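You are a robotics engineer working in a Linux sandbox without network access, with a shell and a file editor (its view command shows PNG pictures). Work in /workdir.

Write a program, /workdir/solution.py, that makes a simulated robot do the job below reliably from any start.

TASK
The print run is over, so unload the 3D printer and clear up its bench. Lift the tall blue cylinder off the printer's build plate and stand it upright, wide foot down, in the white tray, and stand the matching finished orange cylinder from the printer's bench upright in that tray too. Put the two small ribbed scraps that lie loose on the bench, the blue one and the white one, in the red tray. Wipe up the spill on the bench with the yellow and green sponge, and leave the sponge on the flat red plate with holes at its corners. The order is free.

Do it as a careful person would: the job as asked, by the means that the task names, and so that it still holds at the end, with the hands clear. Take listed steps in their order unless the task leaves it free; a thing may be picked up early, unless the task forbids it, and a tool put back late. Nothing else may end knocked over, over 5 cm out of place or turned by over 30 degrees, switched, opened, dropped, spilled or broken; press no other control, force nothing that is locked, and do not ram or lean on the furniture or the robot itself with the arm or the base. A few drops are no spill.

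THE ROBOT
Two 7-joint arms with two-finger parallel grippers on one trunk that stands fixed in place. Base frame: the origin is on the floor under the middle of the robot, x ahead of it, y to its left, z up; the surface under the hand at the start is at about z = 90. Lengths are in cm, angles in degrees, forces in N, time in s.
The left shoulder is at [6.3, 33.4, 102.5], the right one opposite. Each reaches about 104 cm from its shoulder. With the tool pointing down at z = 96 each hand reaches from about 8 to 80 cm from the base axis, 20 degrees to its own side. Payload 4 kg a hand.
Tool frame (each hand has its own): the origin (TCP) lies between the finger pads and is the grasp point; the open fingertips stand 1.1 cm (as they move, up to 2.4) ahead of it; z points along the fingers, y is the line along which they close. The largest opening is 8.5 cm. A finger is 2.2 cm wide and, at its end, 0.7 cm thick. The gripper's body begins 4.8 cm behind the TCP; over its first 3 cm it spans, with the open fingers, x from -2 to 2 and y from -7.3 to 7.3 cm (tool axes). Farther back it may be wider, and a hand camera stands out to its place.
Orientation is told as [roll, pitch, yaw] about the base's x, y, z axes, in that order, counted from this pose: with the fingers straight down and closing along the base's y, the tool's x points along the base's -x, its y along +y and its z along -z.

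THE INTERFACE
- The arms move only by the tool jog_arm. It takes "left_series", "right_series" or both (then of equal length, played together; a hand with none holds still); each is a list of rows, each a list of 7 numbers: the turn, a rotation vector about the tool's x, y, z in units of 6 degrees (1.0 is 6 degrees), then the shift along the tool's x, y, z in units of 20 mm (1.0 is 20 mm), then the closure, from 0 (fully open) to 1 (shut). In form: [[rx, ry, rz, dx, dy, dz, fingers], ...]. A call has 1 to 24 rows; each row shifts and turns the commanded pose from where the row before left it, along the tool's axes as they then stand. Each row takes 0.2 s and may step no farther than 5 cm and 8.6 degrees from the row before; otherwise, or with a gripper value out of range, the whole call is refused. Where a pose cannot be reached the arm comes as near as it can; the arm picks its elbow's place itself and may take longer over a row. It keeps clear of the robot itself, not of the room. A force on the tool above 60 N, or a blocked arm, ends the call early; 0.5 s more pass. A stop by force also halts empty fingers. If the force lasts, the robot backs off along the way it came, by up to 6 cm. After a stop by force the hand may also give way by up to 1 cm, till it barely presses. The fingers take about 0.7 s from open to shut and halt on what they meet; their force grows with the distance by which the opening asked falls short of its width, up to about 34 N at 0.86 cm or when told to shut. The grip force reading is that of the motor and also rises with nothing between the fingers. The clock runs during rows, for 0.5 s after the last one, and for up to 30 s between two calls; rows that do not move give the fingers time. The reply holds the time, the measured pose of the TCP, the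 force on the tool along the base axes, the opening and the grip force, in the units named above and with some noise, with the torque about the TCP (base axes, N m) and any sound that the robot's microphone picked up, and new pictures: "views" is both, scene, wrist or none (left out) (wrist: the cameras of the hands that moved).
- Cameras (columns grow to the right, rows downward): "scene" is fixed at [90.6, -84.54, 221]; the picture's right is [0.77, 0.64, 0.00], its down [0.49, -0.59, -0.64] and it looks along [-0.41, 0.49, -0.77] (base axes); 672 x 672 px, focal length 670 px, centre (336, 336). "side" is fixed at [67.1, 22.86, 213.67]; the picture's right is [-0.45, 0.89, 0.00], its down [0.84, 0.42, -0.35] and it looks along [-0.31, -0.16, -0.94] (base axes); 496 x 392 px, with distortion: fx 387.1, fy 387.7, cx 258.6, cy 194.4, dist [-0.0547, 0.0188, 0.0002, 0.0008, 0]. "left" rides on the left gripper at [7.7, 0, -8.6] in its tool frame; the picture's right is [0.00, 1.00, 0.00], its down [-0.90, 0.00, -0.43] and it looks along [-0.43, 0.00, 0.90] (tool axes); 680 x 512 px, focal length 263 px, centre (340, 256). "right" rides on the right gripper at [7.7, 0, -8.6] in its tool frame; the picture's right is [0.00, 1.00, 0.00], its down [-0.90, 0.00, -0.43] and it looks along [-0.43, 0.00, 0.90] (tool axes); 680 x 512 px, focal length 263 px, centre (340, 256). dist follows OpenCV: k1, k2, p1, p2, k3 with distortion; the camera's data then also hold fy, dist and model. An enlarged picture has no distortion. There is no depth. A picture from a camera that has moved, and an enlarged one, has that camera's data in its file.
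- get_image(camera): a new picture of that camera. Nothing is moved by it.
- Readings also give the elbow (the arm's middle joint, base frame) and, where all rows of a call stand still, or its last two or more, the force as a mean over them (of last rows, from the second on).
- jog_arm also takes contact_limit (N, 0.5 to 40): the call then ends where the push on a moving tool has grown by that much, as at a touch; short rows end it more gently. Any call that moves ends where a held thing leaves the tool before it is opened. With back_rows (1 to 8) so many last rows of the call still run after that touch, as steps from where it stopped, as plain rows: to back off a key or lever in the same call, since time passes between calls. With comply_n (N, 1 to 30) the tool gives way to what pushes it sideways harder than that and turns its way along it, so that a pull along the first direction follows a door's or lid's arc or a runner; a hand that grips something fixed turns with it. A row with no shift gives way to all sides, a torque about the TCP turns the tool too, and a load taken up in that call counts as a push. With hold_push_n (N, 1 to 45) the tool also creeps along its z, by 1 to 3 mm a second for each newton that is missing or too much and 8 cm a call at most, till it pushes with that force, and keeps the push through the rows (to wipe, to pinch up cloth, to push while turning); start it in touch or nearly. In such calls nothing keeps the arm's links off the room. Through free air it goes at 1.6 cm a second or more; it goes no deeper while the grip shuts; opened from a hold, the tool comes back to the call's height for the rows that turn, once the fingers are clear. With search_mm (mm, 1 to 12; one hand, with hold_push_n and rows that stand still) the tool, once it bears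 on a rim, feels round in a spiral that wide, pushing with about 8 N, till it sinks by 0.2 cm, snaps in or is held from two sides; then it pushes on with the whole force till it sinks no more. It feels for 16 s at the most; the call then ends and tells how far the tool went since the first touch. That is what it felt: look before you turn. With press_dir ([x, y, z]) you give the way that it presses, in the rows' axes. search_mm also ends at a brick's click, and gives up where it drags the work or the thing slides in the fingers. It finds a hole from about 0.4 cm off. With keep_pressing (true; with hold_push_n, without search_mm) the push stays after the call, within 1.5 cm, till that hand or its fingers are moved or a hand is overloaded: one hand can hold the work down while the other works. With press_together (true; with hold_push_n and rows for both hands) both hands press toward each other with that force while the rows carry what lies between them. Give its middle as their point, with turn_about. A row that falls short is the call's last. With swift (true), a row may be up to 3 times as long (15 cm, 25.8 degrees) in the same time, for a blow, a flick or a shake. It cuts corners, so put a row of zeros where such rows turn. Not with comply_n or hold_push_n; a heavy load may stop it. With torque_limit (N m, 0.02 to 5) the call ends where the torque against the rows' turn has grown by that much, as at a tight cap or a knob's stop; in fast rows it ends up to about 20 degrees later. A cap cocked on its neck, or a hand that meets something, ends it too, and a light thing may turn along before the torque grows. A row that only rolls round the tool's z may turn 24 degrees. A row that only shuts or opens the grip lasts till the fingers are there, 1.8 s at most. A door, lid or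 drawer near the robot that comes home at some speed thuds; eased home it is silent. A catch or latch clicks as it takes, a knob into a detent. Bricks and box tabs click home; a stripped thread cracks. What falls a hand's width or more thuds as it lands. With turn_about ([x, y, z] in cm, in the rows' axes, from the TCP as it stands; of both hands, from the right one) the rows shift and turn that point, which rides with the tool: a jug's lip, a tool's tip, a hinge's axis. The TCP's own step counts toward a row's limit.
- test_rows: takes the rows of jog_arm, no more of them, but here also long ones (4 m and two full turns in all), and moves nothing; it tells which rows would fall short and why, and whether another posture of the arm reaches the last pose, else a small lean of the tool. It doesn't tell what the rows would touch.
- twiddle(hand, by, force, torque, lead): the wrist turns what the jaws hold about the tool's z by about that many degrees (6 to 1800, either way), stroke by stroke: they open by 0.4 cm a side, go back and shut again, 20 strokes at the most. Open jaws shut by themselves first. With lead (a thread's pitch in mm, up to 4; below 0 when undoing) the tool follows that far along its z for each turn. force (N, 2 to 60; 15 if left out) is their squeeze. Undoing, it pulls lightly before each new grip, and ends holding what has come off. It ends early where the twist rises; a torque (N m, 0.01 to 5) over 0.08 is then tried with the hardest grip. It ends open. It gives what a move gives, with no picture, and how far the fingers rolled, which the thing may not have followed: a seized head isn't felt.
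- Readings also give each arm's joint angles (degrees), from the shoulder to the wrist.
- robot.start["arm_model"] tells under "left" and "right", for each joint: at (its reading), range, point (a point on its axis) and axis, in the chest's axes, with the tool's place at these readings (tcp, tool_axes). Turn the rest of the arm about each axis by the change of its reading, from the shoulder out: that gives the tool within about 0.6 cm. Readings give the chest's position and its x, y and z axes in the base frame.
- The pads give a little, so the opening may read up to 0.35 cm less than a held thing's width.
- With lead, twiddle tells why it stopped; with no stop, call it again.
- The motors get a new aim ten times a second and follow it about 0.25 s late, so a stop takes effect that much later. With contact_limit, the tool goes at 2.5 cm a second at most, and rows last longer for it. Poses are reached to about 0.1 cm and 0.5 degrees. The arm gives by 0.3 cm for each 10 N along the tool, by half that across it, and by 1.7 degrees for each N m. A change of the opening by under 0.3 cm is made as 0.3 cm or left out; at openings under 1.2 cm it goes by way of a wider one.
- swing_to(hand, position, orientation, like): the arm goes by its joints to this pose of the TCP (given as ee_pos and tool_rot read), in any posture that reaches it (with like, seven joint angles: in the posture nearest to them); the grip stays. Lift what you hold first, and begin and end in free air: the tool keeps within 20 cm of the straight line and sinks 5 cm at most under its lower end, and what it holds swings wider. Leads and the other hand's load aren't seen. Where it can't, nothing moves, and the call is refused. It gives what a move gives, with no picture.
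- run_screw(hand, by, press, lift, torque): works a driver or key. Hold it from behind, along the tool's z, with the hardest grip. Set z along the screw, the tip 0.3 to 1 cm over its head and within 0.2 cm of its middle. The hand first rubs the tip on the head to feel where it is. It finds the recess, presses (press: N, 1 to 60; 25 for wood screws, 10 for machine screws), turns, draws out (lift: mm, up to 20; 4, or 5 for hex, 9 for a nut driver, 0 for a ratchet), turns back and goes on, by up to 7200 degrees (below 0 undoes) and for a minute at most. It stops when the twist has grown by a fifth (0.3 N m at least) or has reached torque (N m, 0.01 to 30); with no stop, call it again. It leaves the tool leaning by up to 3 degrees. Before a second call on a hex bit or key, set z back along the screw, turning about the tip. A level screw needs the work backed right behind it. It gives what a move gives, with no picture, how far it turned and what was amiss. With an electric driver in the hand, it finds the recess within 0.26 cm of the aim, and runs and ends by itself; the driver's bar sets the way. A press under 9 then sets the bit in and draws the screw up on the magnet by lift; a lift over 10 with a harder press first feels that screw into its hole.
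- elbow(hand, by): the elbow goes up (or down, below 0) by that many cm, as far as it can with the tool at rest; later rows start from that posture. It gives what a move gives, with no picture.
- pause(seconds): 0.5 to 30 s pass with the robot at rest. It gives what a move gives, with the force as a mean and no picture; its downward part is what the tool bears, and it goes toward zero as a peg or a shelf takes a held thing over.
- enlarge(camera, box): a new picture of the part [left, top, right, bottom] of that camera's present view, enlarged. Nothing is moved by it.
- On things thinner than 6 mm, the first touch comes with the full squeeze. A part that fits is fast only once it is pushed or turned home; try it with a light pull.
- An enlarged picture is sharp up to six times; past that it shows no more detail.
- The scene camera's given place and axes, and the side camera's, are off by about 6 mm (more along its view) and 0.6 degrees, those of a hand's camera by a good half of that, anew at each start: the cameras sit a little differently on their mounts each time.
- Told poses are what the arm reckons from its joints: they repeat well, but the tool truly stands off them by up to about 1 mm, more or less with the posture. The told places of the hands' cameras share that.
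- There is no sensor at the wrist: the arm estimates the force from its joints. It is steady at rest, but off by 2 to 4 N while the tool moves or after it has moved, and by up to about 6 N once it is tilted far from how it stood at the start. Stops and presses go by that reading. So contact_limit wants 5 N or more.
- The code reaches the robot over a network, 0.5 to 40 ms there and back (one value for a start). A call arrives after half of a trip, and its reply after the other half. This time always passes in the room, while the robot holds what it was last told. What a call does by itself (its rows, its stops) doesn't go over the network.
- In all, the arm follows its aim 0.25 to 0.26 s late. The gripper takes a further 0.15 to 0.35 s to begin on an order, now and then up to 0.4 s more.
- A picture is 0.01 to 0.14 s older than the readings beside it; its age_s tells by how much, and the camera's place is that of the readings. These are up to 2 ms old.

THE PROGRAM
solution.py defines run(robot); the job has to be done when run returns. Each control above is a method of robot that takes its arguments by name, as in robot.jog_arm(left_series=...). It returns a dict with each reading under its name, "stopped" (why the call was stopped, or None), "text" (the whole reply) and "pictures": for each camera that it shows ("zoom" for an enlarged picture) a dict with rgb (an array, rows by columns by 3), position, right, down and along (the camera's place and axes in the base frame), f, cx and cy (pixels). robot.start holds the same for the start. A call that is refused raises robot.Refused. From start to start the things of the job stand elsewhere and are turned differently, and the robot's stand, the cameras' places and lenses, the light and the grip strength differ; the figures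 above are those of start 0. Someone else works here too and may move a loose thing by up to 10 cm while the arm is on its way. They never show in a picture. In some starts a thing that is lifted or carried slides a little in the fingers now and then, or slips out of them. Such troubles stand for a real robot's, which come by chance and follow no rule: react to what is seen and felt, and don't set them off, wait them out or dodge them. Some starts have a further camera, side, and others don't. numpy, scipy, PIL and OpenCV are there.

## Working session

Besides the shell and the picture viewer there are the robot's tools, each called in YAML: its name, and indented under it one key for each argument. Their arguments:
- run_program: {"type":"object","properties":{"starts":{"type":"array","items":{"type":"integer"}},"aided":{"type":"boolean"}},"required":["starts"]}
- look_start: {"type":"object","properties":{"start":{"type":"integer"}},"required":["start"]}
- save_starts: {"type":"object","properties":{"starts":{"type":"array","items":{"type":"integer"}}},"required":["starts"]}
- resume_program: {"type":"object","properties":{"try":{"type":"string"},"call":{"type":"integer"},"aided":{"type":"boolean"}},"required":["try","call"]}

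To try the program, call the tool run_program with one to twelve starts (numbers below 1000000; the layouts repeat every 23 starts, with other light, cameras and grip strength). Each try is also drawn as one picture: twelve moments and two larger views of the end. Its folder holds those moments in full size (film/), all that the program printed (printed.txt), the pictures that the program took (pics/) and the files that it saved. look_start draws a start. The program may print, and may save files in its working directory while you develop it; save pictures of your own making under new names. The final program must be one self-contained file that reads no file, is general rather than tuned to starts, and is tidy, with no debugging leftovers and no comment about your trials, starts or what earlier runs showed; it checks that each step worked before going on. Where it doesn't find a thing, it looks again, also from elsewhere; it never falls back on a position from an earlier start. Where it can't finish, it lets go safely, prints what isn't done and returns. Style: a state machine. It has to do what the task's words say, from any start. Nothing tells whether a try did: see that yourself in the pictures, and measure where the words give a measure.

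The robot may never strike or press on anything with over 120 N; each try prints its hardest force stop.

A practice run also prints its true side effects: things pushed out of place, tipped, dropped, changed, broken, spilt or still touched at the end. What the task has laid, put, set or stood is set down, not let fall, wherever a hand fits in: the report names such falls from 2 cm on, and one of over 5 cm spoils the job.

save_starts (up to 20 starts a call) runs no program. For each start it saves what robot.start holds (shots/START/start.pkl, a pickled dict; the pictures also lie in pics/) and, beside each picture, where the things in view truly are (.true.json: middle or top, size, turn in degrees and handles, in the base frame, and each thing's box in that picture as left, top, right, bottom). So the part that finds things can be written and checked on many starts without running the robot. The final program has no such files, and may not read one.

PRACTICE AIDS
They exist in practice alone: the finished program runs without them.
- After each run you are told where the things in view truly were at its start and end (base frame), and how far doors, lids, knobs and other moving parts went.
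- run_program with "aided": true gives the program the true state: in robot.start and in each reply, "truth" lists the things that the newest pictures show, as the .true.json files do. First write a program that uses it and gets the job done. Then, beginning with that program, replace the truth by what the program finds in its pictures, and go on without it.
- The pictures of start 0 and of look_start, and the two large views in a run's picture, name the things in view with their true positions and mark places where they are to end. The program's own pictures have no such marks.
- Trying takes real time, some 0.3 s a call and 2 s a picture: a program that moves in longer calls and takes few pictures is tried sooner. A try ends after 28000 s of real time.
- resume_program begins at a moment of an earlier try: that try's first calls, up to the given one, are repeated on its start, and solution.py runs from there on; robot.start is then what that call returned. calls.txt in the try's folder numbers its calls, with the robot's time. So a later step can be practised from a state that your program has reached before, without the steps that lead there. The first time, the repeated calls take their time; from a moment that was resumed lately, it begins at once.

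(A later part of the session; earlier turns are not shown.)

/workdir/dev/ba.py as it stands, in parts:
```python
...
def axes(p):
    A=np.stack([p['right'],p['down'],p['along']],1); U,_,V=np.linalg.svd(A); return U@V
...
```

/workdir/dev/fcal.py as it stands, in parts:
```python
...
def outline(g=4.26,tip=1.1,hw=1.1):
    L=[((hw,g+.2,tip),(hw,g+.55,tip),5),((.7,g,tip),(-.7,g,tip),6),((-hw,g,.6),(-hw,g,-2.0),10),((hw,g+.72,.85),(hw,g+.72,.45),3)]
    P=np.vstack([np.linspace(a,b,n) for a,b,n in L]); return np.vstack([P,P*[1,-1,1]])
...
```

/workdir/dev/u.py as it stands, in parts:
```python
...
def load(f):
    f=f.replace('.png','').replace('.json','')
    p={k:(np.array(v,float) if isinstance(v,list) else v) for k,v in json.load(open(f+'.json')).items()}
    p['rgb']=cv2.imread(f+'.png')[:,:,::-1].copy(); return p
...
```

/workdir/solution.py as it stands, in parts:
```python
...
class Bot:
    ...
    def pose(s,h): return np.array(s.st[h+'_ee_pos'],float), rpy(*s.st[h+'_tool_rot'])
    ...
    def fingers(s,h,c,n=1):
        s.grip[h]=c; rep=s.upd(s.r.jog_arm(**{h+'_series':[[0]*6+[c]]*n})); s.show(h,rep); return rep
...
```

View /workdir/dev/m1.png

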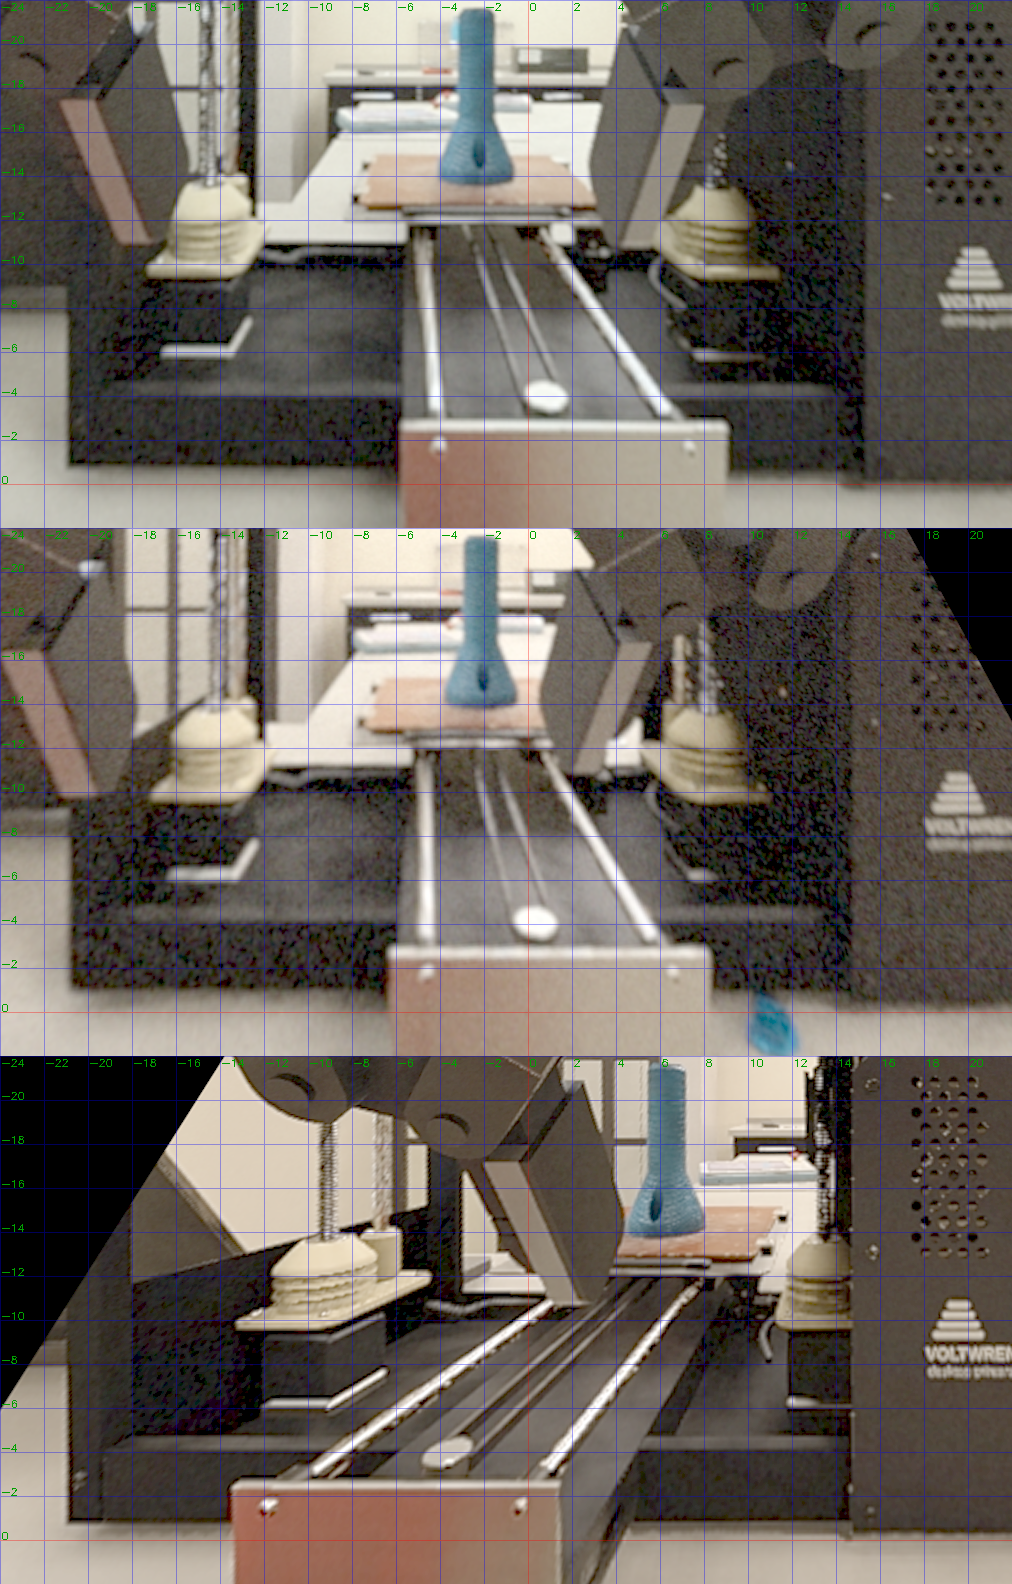

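```bash
mkdir -p /workdir/src; cd /workdir
cat > src/1_shapes.py <<'E'
"""Unload the 3D printer and clear up its bench.

The job is a state machine (class Job). It finds everything with the hand cameras, looks
again just before each grasp and each set-down, and checks the outcome of every step.
Lengths are in cm and angles in degrees, in the base frame unless said otherwise.
"""
import itertools
from dataclasses import dataclass

import cv2
import numpy as np
from scipy import ndimage
from scipy.optimize import minimize
from scipy.spatial.transform import Rotation

BENCH = 90.0
UP = np.array([0.0, 0.0, 1.0])
FINGERS_DOWN = np.diag([-1.0, 1.0, -1.0])
SIDE = {"left": 1, "right": -1}
FULLY_OPEN = 8.5

BLUE_CYLINDER, ORANGE_CYLINDER = "blue cylinder", "orange cylinder"
BLUE_SCRAP, WHITE_SCRAP = "blue scrap", "white scrap"
WHITE_TRAY, RED_TRAY, PLATE = "white tray", "red tray", "red plate"
SPONGE, SPILL, PRINTER = "sponge", "spill", "printer"
CYLINDERS = (BLUE_CYLINDER, ORANGE_CYLINDER)
SCRAPS = (BLUE_SCRAP, WHITE_SCRAP)
TRAYS = (WHITE_TRAY, RED_TRAY)

SIZE = {WHITE_TRAY: (24.0, 16.0, 3.0), RED_TRAY: (15.0, 13.0, 3.5), PLATE: (12.0, 8.5, 1.8),
        SPONGE: (9.0, 6.0, 3.2), BLUE_SCRAP: (2.7, 2.0, 0.9), WHITE_SCRAP: (2.9, 2.1, 0.9)}
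TRAY_WALL, TRAY_FLOOR = 0.8, 0.38
CYLINDER_HEIGHT, FOOT_RADIUS, STEM_RADIUS = 13.6, 3.1, 1.52
CYLINDER_PROFILE = ((0.0, FOOT_RADIUS), (1.3, FOOT_RADIUS), (5.4, STEM_RADIUS),
                    (CYLINDER_HEIGHT, STEM_RADIUS))

# The printer, measured from the middle of its build plate: (x from, x to, y from, y to, bottom, top).
BUILD_PLATE = 99.3
PRINTER_FRONT = -20.7
PRINT_BUTTON = np.array([-21.7, -24.8, 105.2])
PRINTER_PARTS = {
    "sill": (-20.7, 20, -15.0, 21.2, 90, 94.4),
    "rail": (-28.1, 20, -5.6, 5.6, 90, 97.7),
    "bed": (-6.0, 10, -9.0, 9.0, 90, BUILD_PLATE - 0.5),
    "left post": (-20.7, 20, 18.0, 21.2, 90, 132),
    "right post": (-20.7, 20, -18.0, -13.5, 90, 132),
    "left drive": (-14.0, 20, 12.0, 21.2, 90, 132),
    "right drive": (-14.0, 20, -18.0, -8.5, 90, 132),
    "gantry": (-20.7, 20, -18.0, 21.2, 117, 132),
    "control box": (-21.3, 20, -34.0, -14.6, 90, 113),
    "buttons": (-22.5, -20, -33.0, -22.5, 93.5, 107),
    "socket": (-23.3, -20, -32.5, -28.3, 93.5, 96),
    "things to its left": (-18.0, 20, 21.2, 90.0, 90, 114),
    "things to its right": (-18.0, 20, -110.0, -34.0, 90, 110),
}


class Setback(Exception):
    """A step did not work out as planned."""


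# ---------------------------------------------------------------------------- geometry

def unit(vector):
    return np.asarray(vector, float) / max(np.linalg.norm(vector), 1e-9)


def heading(yaw):
    return np.array([np.cos(np.radians(yaw)), np.sin(np.radians(yaw)), 0.0])


def bearing(vector):
    return float(np.degrees(np.arctan2(vector[1], vector[0])))


def spin(yaw):
    return np.column_stack([heading(yaw), heading(yaw + 90), UP])


def tip_over(lean):
    """The rotation that swings a plumb line toward `lean` (x, y) by the length of `lean`."""
    return Rotation.from_rotvec([lean[1], -lean[0], 0.0], degrees=True).as_matrix()


def lattice(*axes):
    return np.array(list(itertools.product(*axes)), float)


def ring(radius, z, count=16):
    return np.array([radius * heading(yaw) + z * UP for yaw in np.arange(count) * 360 / count])


def optimise(score, start, steps):
    """The parameters near `start` with the highest score."""
    simplex = np.vstack([start, start + np.diag(steps)])
    options = {"initial_simplex": simplex, "xatol": 0.02, "fatol": np.inf, "maxfev": 300}
    return minimize(lambda q: -score(q), start, method="Nelder-Mead", options=options).x


@dataclass(eq=False)
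class Pose:
    origin: np.ndarray
    axes: np.ndarray

    def outward(self, points):
        return np.asarray(points) @ self.axes.T + self.origin

    def inward(self, points):
        return (np.asarray(points) - self.origin) @ self.axes

    def shifted(self, shift):
        return Pose(self.origin + shift, self.axes)


@dataclass(eq=False)
class Block:
    """An upright obstacle: a rectangle, grown by `radius`, between two heights."""
    centre: np.ndarray
    yaw: float
    half: tuple
    bottom: float
    top: float
    radius: float = 0.0

    def distance(self, points):
        local = np.abs((points[..., :2] - self.centre[:2]) @ spin(self.yaw)[:2, :2]) - self.half
        flat = np.linalg.norm(np.maximum(local, 0), axis=-1) + np.minimum(local.max(-1), 0) - self.radius
        height = np.maximum(points[..., 2] - self.top, self.bottom - points[..., 2])
        apart = np.hypot(np.maximum(flat, 0), np.maximum(height, 0))
        return apart + np.minimum(np.maximum(flat, height), 0)


def clearance(points, blocks, enough=4.0):
    """The least distance of a set of points (or of each of several sets) from the blocks."""
    least = np.full(points.shape[:-2], enough)
    cloud = points.reshape(-1, 3)
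    low, high = cloud.min(0) - enough, cloud.max(0) + enough
    for block in blocks:
        reach = np.abs(spin(block.yaw)[:2, :2]) @ block.half + block.radius
        if block.top > low[2] and np.all((block.centre[:2] + reach > low[:2])
                                         & (block.centre[:2] - reach < high[:2])):
            least = np.minimum(least, block.distance(points).min(-1))
    return least


@dataclass(eq=False)
class Thing:
    """Something that was seen. Its pose is that of the middle of its underside."""
    name: str
    pose: Pose
    outline: np.ndarray = None

    @property
    def yaw(self):
        return bearing(self.pose.axes[:, 0])

    @property
    def upright(self):
        return self.pose.axes[2, 2] > np.cos(np.radians(10))

    @property
    def middle(self):
        height = CYLINDER_HEIGHT if self.name in CYLINDERS else SIZE.get(self.name, (0, 0, 0))[2]
        return self.pose.outward(UP * height / 2)

    def parts(self):
        """The corner points of the convex parts that make up the thing."""
        return [self.pose.outward(part) for part in PARTS[self.name]]

    def skin(self):
        """Points all over the thing's surface."""
        if self.name in CYLINDERS:
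            heights = np.linspace(0, CYLINDER_HEIGHT, 9)
            radii = np.interp(heights, *zip(*CYLINDER_PROFILE))
            return self.pose.outward(np.vstack([ring(r, z, 12) for r, z in zip(radii, heights)]))
        steps = np.linspace(-0.5, 0.5, 5)
        return self.pose.outward(lattice(steps, steps, (0, 1)) * SIZE[self.name])

    def depth_in(self, point):
        """How far `point` lies inside the thing's rectangle, seen from above."""
        return float(np.min(np.array(SIZE[self.name][:2]) / 2 - np.abs(self.pose.inward(point)[:2])))

    def blocks(self):
        origin, yaw = self.pose.origin, self.yaw
        if self.name == SPILL:
            return []
        if self.name == PRINTER:
            return [Block(origin + [(x0 + x1) / 2, (y0 + y1) / 2, 0], 0, ((x1 - x0) / 2, (y1 - y0) / 2), z0, z1)
                    for x0, x1, y0, y1, z0, z1 in PRINTER_PARTS.values()]
        if self.name in CYLINDERS and self.upright:
            return [Block(origin, 0, (0, 0), origin[2], origin[2] + height, radius)
                    for height, radius in ((3.5, FOOT_RADIUS), (5.5, 2.3), (CYLINDER_HEIGHT, STEM_RADIUS))]
        if self.name in CYLINDERS:
            beads = [(self.pose.outward(UP * height), radius)
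                     for height, radius in ((1.5, 3.4), (4.5, 2.2), (7, 1.8), (9.5, 1.8), (12, 1.9))]
            return [Block(bead, 0, (0, 0), BENCH, bead[2] + radius, radius) for bead, radius in beads]
        length, width, height = SIZE[self.name]
        top = origin[2] + height
        if self.name not in TRAYS:
            return [Block(origin, yaw, (length / 2, width / 2), origin[2], top)]
        x, y, wall = (length - TRAY_WALL) / 2, (width - TRAY_WALL) / 2, TRAY_WALL / 2
        return [Block(self.pose.outward(at), yaw, half, BENCH, top) for sign in (1, -1)
                for at, half in (((sign * x, 0, 0), (wall, width / 2)), ((0, sign * y, 0), (length / 2, wall)))]


PARTS = {name: [lattice((-0.5, 0.5), (-0.5, 0.5), (0, 1)) * size] for name, size in SIZE.items()}
PARTS.update({name: [np.vstack([ring(r, z) for z, r in CYLINDER_PROFILE[:3]]),
                     np.vstack([ring(r, z) for z, r in CYLINDER_PROFILE[2:]])] for name in CYLINDERS})


def flat_thing(name, x, y, yaw=0.0, z=BENCH):
    return Thing(name, Pose(np.array([x, y, z], float), spin(yaw)))


def fingertip(width):
    """How far the fingertips stand ahead of the TCP at this opening."""
    return float(np.sqrt(5.715 ** 2 - (width / 2 - 0.5) ** 2) - 3.28)


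def finger_parts(width):
    """The corner points of the convex parts of both fingers and the palm, in the tool frame."""
    tip, gap = fingertip(width), width / 2
    pad = lattice((-1.1, 1.1), (gap, gap + 0.7), (tip, tip - 3.75))
    back = lattice((-0.8, 0.8), (gap + 0.7, gap + 1.4), (tip - 0.6, tip - 3.75))
    joint = lattice((-1.6, 1.6), (gap + 0.3, gap + 2.6), (tip - 4.3,))
    knuckle = lattice((-2.0, 2.0), (1.0, 6.3 + gap / 4.25), (-7.0, -9.0))
    finger = [np.vstack([pad, back]), np.vstack([back[1::2], joint]), np.vstack([joint, knuckle])]
    return finger + [part * (1, -1, 1) for part in finger] + [lattice((-3.2, 3.2), (-3.8, 3.8), (-4.8, -8.0))]


E
cat > src/2_vision.py <<'E'
# ---------------------------------------------------------------------------- pictures

# Colours once the bench is made grey: (hue from, hue to, least saturation, least brightness).
COLOURS = {
    "red": [(-18, 9, 0.33, 0.2)],
    "orange": [(8, 29, 0.66, 0.25)],
    "blue": [(182, 228, 0.3, 0.1)],
    "sponge": [(95, 170, 0.25, 0.18), (41, 95, 0.48, 0.25)],
    "green": [(80, 122, 0.33, 0.25)],
    "amber": [(22, 42, 0.22, 0.5)],
}
COLOUR_OF = {RED_TRAY: "red", PLATE: "red", SPONGE: "sponge", BLUE_SCRAP: "blue",
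             BLUE_CYLINDER: "blue", ORANGE_CYLINDER: "orange"}
MAP_X, MAP_Y = np.arange(5, 85, 0.5), np.arange(-125, 85, 0.5)


def blur(image, sigma):
    return cv2.GaussianBlur(image.astype(np.float32), (0, 0), sigma)


def disc(radius):
    return cv2.getStructuringElement(cv2.MORPH_ELLIPSE, (2 * int(round(radius)) + 1,) * 2)


def grow(mask, radius):
    return cv2.dilate(mask.astype(np.uint8), disc(radius)) > 0


def blobs(mask, least=8):
    """The outlines of the connected patches of a mask."""
    contours = cv2.findContours(mask.astype(np.uint8), cv2.RETR_EXTERNAL, cv2.CHAIN_APPROX_NONE)[0]
    return [contour[:, 0] for contour in contours if cv2.contourArea(contour) >= least]


def area(outline):
    return cv2.contourArea(outline[:, :2].astype(np.float32))


def map_points(z):
    x, y = np.meshgrid(MAP_X, MAP_Y, indexing="ij")
    return np.dstack([x, y, np.full_like(x, z)])


class View:
    """A hand camera's picture, with its colours told relative to those of the bench."""

    def __init__(self, picture, tool, width, held=None):
        self.tool, self.f = tool, picture["f"]
        self.centre = np.array([picture["cx"], picture["cy"]]) - 0.5
        self.told = Pose(np.array(picture["position"], float),
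                         np.column_stack([picture[key] for key in ("right", "down", "along")]))
        self.camera = self.told
        rgb = blur(picture["rgb"], 0.6)
        self.shape = rgb.shape[:2]
        self.width, self.held = width, held
        balanced = rgb / self.bench_colour(rgb)
        self.grey = balanced.mean(2)
        self.hue, self.saturation, self.value = cv2.split(cv2.cvtColor(balanced, cv2.COLOR_RGB2HSV))
        self.hue[self.hue > 300] -= 360
        self.correct(np.zeros(6))

    @staticmethod
    def bench_colour(rgb):
        pixels = rgb[:300:3, ::3].reshape(-1, 3)
        pale = pixels[pixels.min(1) > 0.58 * pixels.max(1)]
        if len(pale) < 200:
            pale = pixels
        brightness = pale.sum(1)
        return np.median(pale[brightness > 0.7 * np.percentile(brightness, 85)], axis=0).astype(np.float32)

    def corrected_camera(self, error):
        turn = Rotation.from_rotvec(error[3:], degrees=True).as_matrix()
        return Pose(self.told.outward(error[:3]), self.told.axes @ turn)

    def correct(self, error):
        """Allow for how the camera sits on its mount, and work out what the hand hides."""
        self.camera = self.corrected_camera(error)
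        hand = [self.tool.outward(part) for part in finger_parts(self.width)]
        self.clear = ~grow(self.silhouette(hand), 5)
        if self.held is not None:
            self.clear &= ~grow(self.silhouette(self.held.parts()), 14)

    def project(self, points, camera=None):
        local = (camera or self.camera).inward(points)
        return self.centre + self.f * local[..., :2] / np.maximum(local[..., 2:], 0.3)

    def rays(self, pixels):
        flat = (np.asarray(pixels, float) - self.centre) / self.f
        return np.concatenate([flat, np.ones_like(flat[..., :1])], -1) @ self.camera.axes.T

    def onto(self, pixels, z):
        """Where the pixels' lines of sight meet the level z."""
        rays = self.rays(pixels)
        return self.camera.origin + rays * (z - self.camera.origin[2]) / np.minimum(rays[..., 2:], -1e-3)

    def scale(self, point):
        """Pixels per cm at a point."""
        return self.f / np.maximum(self.camera.inward(point)[..., 2], 1.0)

    def sample(self, image, points):
        pixels = self.project(points).astype(np.float32)
        grid = pixels if pixels.ndim == 3 else pixels[None]
        values = cv2.remap(image.astype(np.float32), grid, None, cv2.INTER_LINEAR)
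        return values.reshape(pixels.shape[:-1])

    def sees(self, points):
        return self.sample(self.clear, points) > 0.99

    def colour(self, name):
        mask = np.zeros(self.shape, bool)
        for low, high, saturation, value in COLOURS[name]:
            mask |= (self.hue > low) & (self.hue < high) & (self.saturation > saturation) & (self.value > value)
        return mask & self.clear

    def hulls(self, parts):
        return [cv2.convexHull(np.clip(self.project(part), -4000, 4000).astype(np.float32))[:, 0] for part in parts]

    def silhouette(self, parts):
        canvas = np.zeros(self.shape, np.uint8)
        for hull in self.hulls(parts):
            cv2.fillConvexPoly(canvas, np.round(hull * 16).astype(np.int32), 1, shift=4)
        return canvas > 0


def mount_error(views):
    """How a hand camera is off its told place, from where it shows the open fingers."""
    view = views[0]
    brightest = np.minimum(np.max([other.grey for other in views], axis=0), 0.8)
    gap, tip = view.width / 2, fingertip(view.width)
    edges = [((1.1, gap + 0.15, tip), (1.1, gap + 0.55, tip), (0, 0, 1), 6),
             ((0.8, gap, tip), (-0.8, gap, tip), (0, -1, 0), 6),
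             ((-1.1, gap, tip - 0.5), (-1.1, gap, tip - 3.0), (0, -1, 0), 8)]
    points = np.vstack([np.linspace(a, b, count) for a, b, _, count in edges])
    normals = np.vstack([np.tile(normal, (count, 1)) for _, _, normal, count in edges])
    points, normals = np.vstack([points, points * (1, -1, 1)]), np.vstack([normals, normals * (1, -1, 1)])

    def contrast(error, reach):
        camera = view.corrected_camera(error)
        outer, inner = (view.project(view.tool.outward(points + side * reach * normals), camera) for side in (1, -1))
        outer, inner = (ndimage.map_coordinates(brightest, pixels.T[::-1], order=1) for pixels in (outer, inner))
        return np.mean(outer - inner) - 0.002 * np.sum(error[3:] ** 2)

    steps = np.arange(-1.0, 1.01, 0.25)
    error = max(lattice(steps, steps, steps, [0], [0], [0]), key=lambda q: contrast(q, 0.3))
    for reach in (0.2, 0.08):
        shift_and_roll = optimise(lambda q: contrast(np.insert(q, 3, (0, 0)), reach), error[[0, 1, 2, 5]],
                                  (0.1, 0.1, 0.1, 0.3))
        error = np.insert(shift_and_roll, 3, (0, 0))
    return error


E
cat > dev/build.py <<'E'
import glob,sys
parts=[open(f).read() for f in sorted(glob.glob('/workdir/src/[0-9]*.py'))]
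code=''.join(parts).rstrip()+'\n'
open('/workdir/dev/sol.py','w').write(code)
if len(sys.argv)>1:
    for extra in sys.argv[2:]: code+='\n\n'+open(extra).read()
    open('/workdir/solution.py','w').write(code)
E
cat > dev/d.py <<'E'
import sys,pickle,json,glob,time; sys.path.insert(0,'/workdir/dev')
exec(open('/workdir/dev/build.py').read().split('if len')[0])
from sol import *
import sol
from u import load
np.set_printoptions(precision=2,suppress=True,linewidth=170)
TRUTH=pickle.load(open('/workdir/dev/truth.pkl','rb'))
_s,_c=np.sin(np.radians(25.53)),np.cos(np.radians(25.53))
CAM=Pose(np.array([7.7,0,-8.6]),np.column_stack([[0,1,0],[-_c,0,-_s],[-_s,0,_c]]))
def tool_of(p):
    A=np.column_stack([p['right'],p['down'],p['along']]); R=A@CAM.axes.T
    return Pose(np.array(p['position'])-R@CAM.origin,R)
def fview(f,width=8.52,held=None):
    p=load(f); return View(p,tool_of(p),width,held)
def sviews(i):
    s=pickle.load(open(f'/workdir/shots/{i}/start.pkl','rb')); out=[]
    for h in ('left','right'):
        R=Rotation.from_euler('xyz',s[h+'_tool_rot'],degrees=True).as_matrix()@FINGERS_DOWN
        v=View(s['pictures'][h],Pose(np.array(s[h+'_ee_pos']),R),s[h+'_width']); v.rgb=s['pictures'][h]['rgb']; out.append(v)
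    return out
E
cat > dev/t1.py <<'E'
from d import *
cal=pickle.load(open('dev/cal.pkl','rb'))
for (r,h),x in cal.items():
    vs=[fview(f) for f in sorted(glob.glob(f'runs/{r}/pics/*_{h}.png'))]
    t=time.time(); print(r,h,x,mount_error(vs[:4]),mount_error(vs[4:]),time.time()-t)
v=sviews(0)[0]; print(v.tool.inward(v.told.origin), v.tool.axes.T@v.told.axes)
E=np.array([mount_error([v]) for i in range(43) for v in sviews(i)])
print(np.median(E,0),1.48*np.median(np.abs(E-np.median(E,0)),0))
E
python3 dev/t1.py
```

```text
008_start49 left [-0.42 -0.26 -0.35  0.1   0.09  0.13] [-0.39 -0.46 -0.1   0.    0.    0.22] [-0.4  -0.23 -0.14  0.    0.   -0.08] 0.09621167182922363
008_start49 right [-0.03 -0.16  0.51 -0.29 -0.52 -0.03] [-0.39 -0.02  0.38  0.    0.   -0.3 ] [-0.42 -0.02  0.44  0.    0.   -0.44] 0.08479452133178711
008_start63 left [ 0.28  0.02 -0.28 -0.01 -0.44  0.11] [ 0.05  0.16 -0.19  0.    0.    0.01] [ 0.05  0.04 -0.11  0.    0.   -0.23] 0.09022712707519531
008_start63 right [ 0.21 -0.73  0.58  0.15 -0.37 -0.2 ] [-0.06 -0.61  0.65  0.    0.   -0.46] [-0.03 -0.49  0.54  0.    0.   -0.32] 0.0871877670288086
[ 7.71  0.08 -8.65] [[ 0.   -0.9  -0.43]
 [ 1.    0.    0.  ]
 [ 0.   -0.43  0.9 ]]
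[ 0.04 -0.22 -0.18  0.    0.    0.05] [0.32 0.39 0.54 0.   0.   0.48]
```

```bash
cd /workdir; cat > dev/t1.py <<'E'
from d import *
A=np.array([v.tool.inward(v.told.origin) for i in range(43) for v in sviews(i)]); print(A.mean(0).round(3),A.std(0).round(3))
A=np.array([(v.tool.axes.T@v.told.axes)[:,2] for i in range(43) for v in sviews(i)]); print(np.degrees(np.arctan2(-A.mean(0)[0],A.mean(0)[2])),A.std(0)*57)
print(np.array([v.width for i in range(43) for v in sviews(i)]).std())
o=[]
for r,h in (('008_start49','left'),('008_start63','right')):
    vs=[fview(f) for f in sorted(glob.glob(f'runs/{r}/pics/*_{h}.png'))][:6]
    e=mount_error(vs); v=vs[0]; v.correct(e); print(e)
    G=np.max([w.grey for w in vs],0); k=5
    im=cv2.resize(np.clip(G[290:450,190:490]**.6*220,0,255).astype('uint8'),None,fx=k,fy=k,interpolation=cv2.INTER_CUBIC); im=cv2.cvtColor(im,cv2.COLOR_GRAY2BGR)
    tip=fingertip(8.52)
    for s in (1,-1):
        P=lattice((-1.1,1.1),(s*4.26,s*4.96),(tip,tip-3.75)); uv=((v.project(v.tool.outward(P))-[190,290]+.5)*k-.5).round().astype(int)
        for i in range(8):
            for b in (1,2,4):
                if not i&b: cv2.line(im,tuple(map(int,uv[i])),tuple(map(int,uv[i|b])),(0,0,255),1)
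    o.append(im)
cv2.imwrite('dev/m1.png',np.vstack(o))
E
python3 dev/t1.py
```

```text
[ 7.68  0.01 -8.6 ] [0.04 0.04 0.02]
25.488312361161675 [0.05 0.06 0.02]
0.009577330363708635
[-0.37 -0.48 -0.2   0.    0.   -0.13]
[-0.05 -0.67  0.53  0.    0.   -0.02]
```

View /workdir/dev/m1.png

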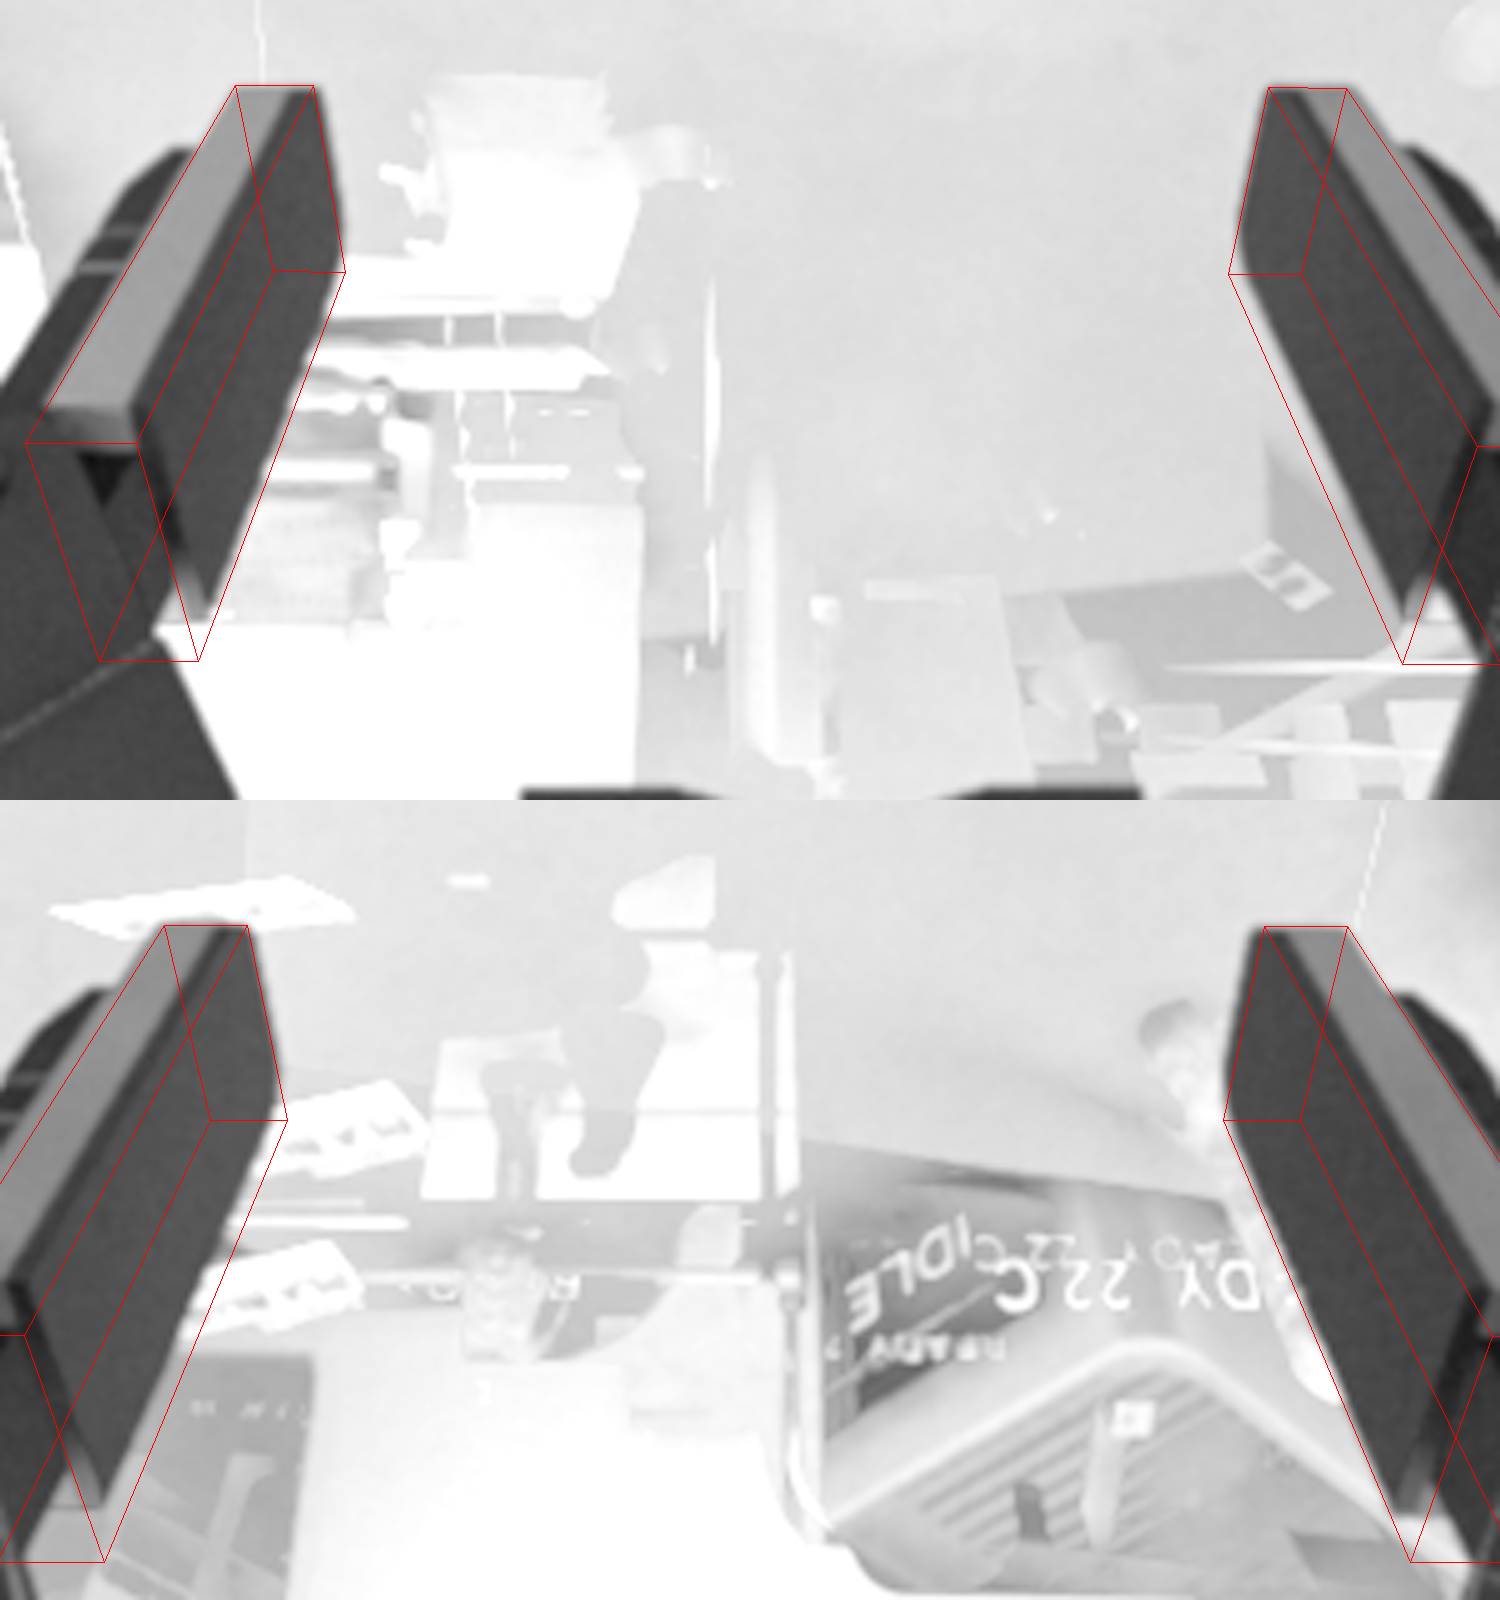

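```bash
cd /workdir; python3 - <<'E'
import re
s=open('src/2_vision.py').read()
a=s.index('def mount_error')
s=s[:a]+'''def mount_error(views):
    """How a hand camera is off its told place, from where it shows the open fingers."""
    view = views[0]
    brightest = np.minimum(np.max([other.grey for other in views], axis=0), 0.8)
    gap, tip = FULLY_OPEN / 2, fingertip(FULLY_OPEN)
    edges = [((HW[0], gap + 0.15, tip), (HW[0], gap + 0.55, tip), (0, 0, 1), 6),
             ((0.7, gap, tip), (-0.7, gap, tip), (0, -1, 0), 6),
             ((-HW[1], gap, tip - 0.4), (-HW[1], gap, tip - 3.0), (0, -1, 0), 8)]
    points = np.vstack([np.linspace(a, b, count) for a, b, _, count in edges])
    normals = np.vstack([np.tile(normal, (count, 1)) for _, _, normal, count in edges])
    points, normals = np.vstack([points, points * (1, -1, 1)]), np.vstack([normals, normals * (1, -1, 1)])
    sides = np.array([points + normals, points - normals])
    in_camera = np.mean([other.told.inward(other.tool.outward(sides)) for other in views], axis=0)
    middle, across = in_camera.mean(0), in_camera[0] - in_camera.mean(0)

    def contrast(shift_and_roll, reach):
        camera = Pose(shift_and_roll[:3], spin(shift_and_roll[3]))
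        outer, inner = (ndimage.map_coordinates(brightest, view.project(at, camera).T[::-1], order=1)
                        for at in (middle + reach * across, middle - reach * across))
        return np.mean(outer - inner) - 0.004 * shift_and_roll[3] ** 2

    steps = np.arange(-1.0, 1.01, 0.25)
    error = max(lattice(steps, steps, steps, [0]), key=lambda q: contrast(q, 0.3))
    for reach in (0.2, 0.08):
        error = optimise(lambda q: contrast(q, reach), error, (0.1, 0.1, 0.1, 0.3))
    SCORE[0]=contrast(error,.08)
    return Pose(error[:3], spin(error[3]))

HW=[1.1,1.1]; SCORE=[0]

'''
s=s.replace('''    def corrected_camera(self, error):
        turn = Rotation.from_rotvec(error[3:], degrees=True).as_matrix()
        return Pose(self.told.outward(error[:3]), self.told.axes @ turn)

''','')
s=s.replace("self.camera = self.corrected_camera(error)","self.camera = Pose(self.told.outward(error.origin), self.told.axes @ error.axes)")
s=s.replace("self.correct(np.zeros(6))","self.correct(Pose(np.zeros(3), np.eye(3)))")
open('src/2_vision.py','w').write(s)
E
cat > dev/t1.py <<'E'
from d import *
V=[[fview(f) for f in sorted(glob.glob(f'runs/{r}/pics/*_{h}.png'))][:8] for r in ('008_start49','008_start63') for h in ('left','right')]
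S=[v for i in range(43) for v in sviews(i)]
for hw in ((1.1,1.1),(1.1,1.0),(1.1,.9),(1.1,.8),(1.0,1.0),(.95,.95),(.9,.9)):
    sol.HW[:]=hw; sc=[];es=[]
    for vs in V: es.append(mount_error(vs).origin); sc.append(sol.SCORE[0])
    E=[]
    for v in S:
        e=mount_error([v]).origin
        if sol.SCORE[0]>.22: E.append(e)
    E=np.array(E)
    print(hw,np.round(sc,3),np.ravel(es),len(E),E.mean(0),E.std(0))
E
python3 dev/t1.py
```

```text
(1.1, 1.1) [0.33 0.36 0.38 0.42] [-0.36 -0.47 -0.14 -0.37 -0.03  0.39  0.03  0.16 -0.11 -0.03 -0.44  0.56] 57 [-0.01 -0.18 -0.18] [0.29 0.3  0.5 ]
(1.1, 1.0) [0.42 0.49 0.41 0.44] [-0.38 -0.47 -0.08 -0.4  -0.02  0.48  0.05  0.11 -0.17 -0.03 -0.65  0.56] 61 [ 0.04 -0.23 -0.31] [0.28 0.25 0.47]
(1.1, 0.9) [0.49 0.35 0.44 0.51] [-0.38 -0.49 -0.16 -0.34 -0.08  0.15  0.05 -0.06 -0.22 -0.03 -0.68  0.51] 63 [ 0.01 -0.24 -0.34] [0.26 0.25 0.45]
(1.1, 0.8) [0.53 0.56 0.48 0.53] [-0.39 -0.5  -0.21 -0.41 -0.05  0.32  0.07 -0.09 -0.26 -0.02 -0.7   0.44] 59 [-0.01 -0.22 -0.33] [0.23 0.23 0.43]
(1.0, 1.0) [0.49 0.33 0.45 0.51] [-0.39 -0.39 -0.11 -0.31 -0.03 -0.01  0.06  0.04 -0.16 -0.03 -0.59  0.52] 62 [ 0.01 -0.13 -0.23] [0.26 0.25 0.45]
(0.95, 0.95) [0.53 0.57 0.48 0.54] [-0.39 -0.37 -0.15 -0.41  0.08  0.39  0.07  0.04 -0.2  -0.02 -0.57  0.5 ] 58 [-0.03 -0.08 -0.26] [0.27 0.28 0.43]
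(0.9, 0.9) [0.53 0.55 0.49 0.53] [-0.38 -0.34 -0.22 -0.41  0.11  0.34  0.06  0.06 -0.25 -0.02 -0.55  0.43] 56 [-0.04 -0.04 -0.16] [0.25 0.3  0.41]
```

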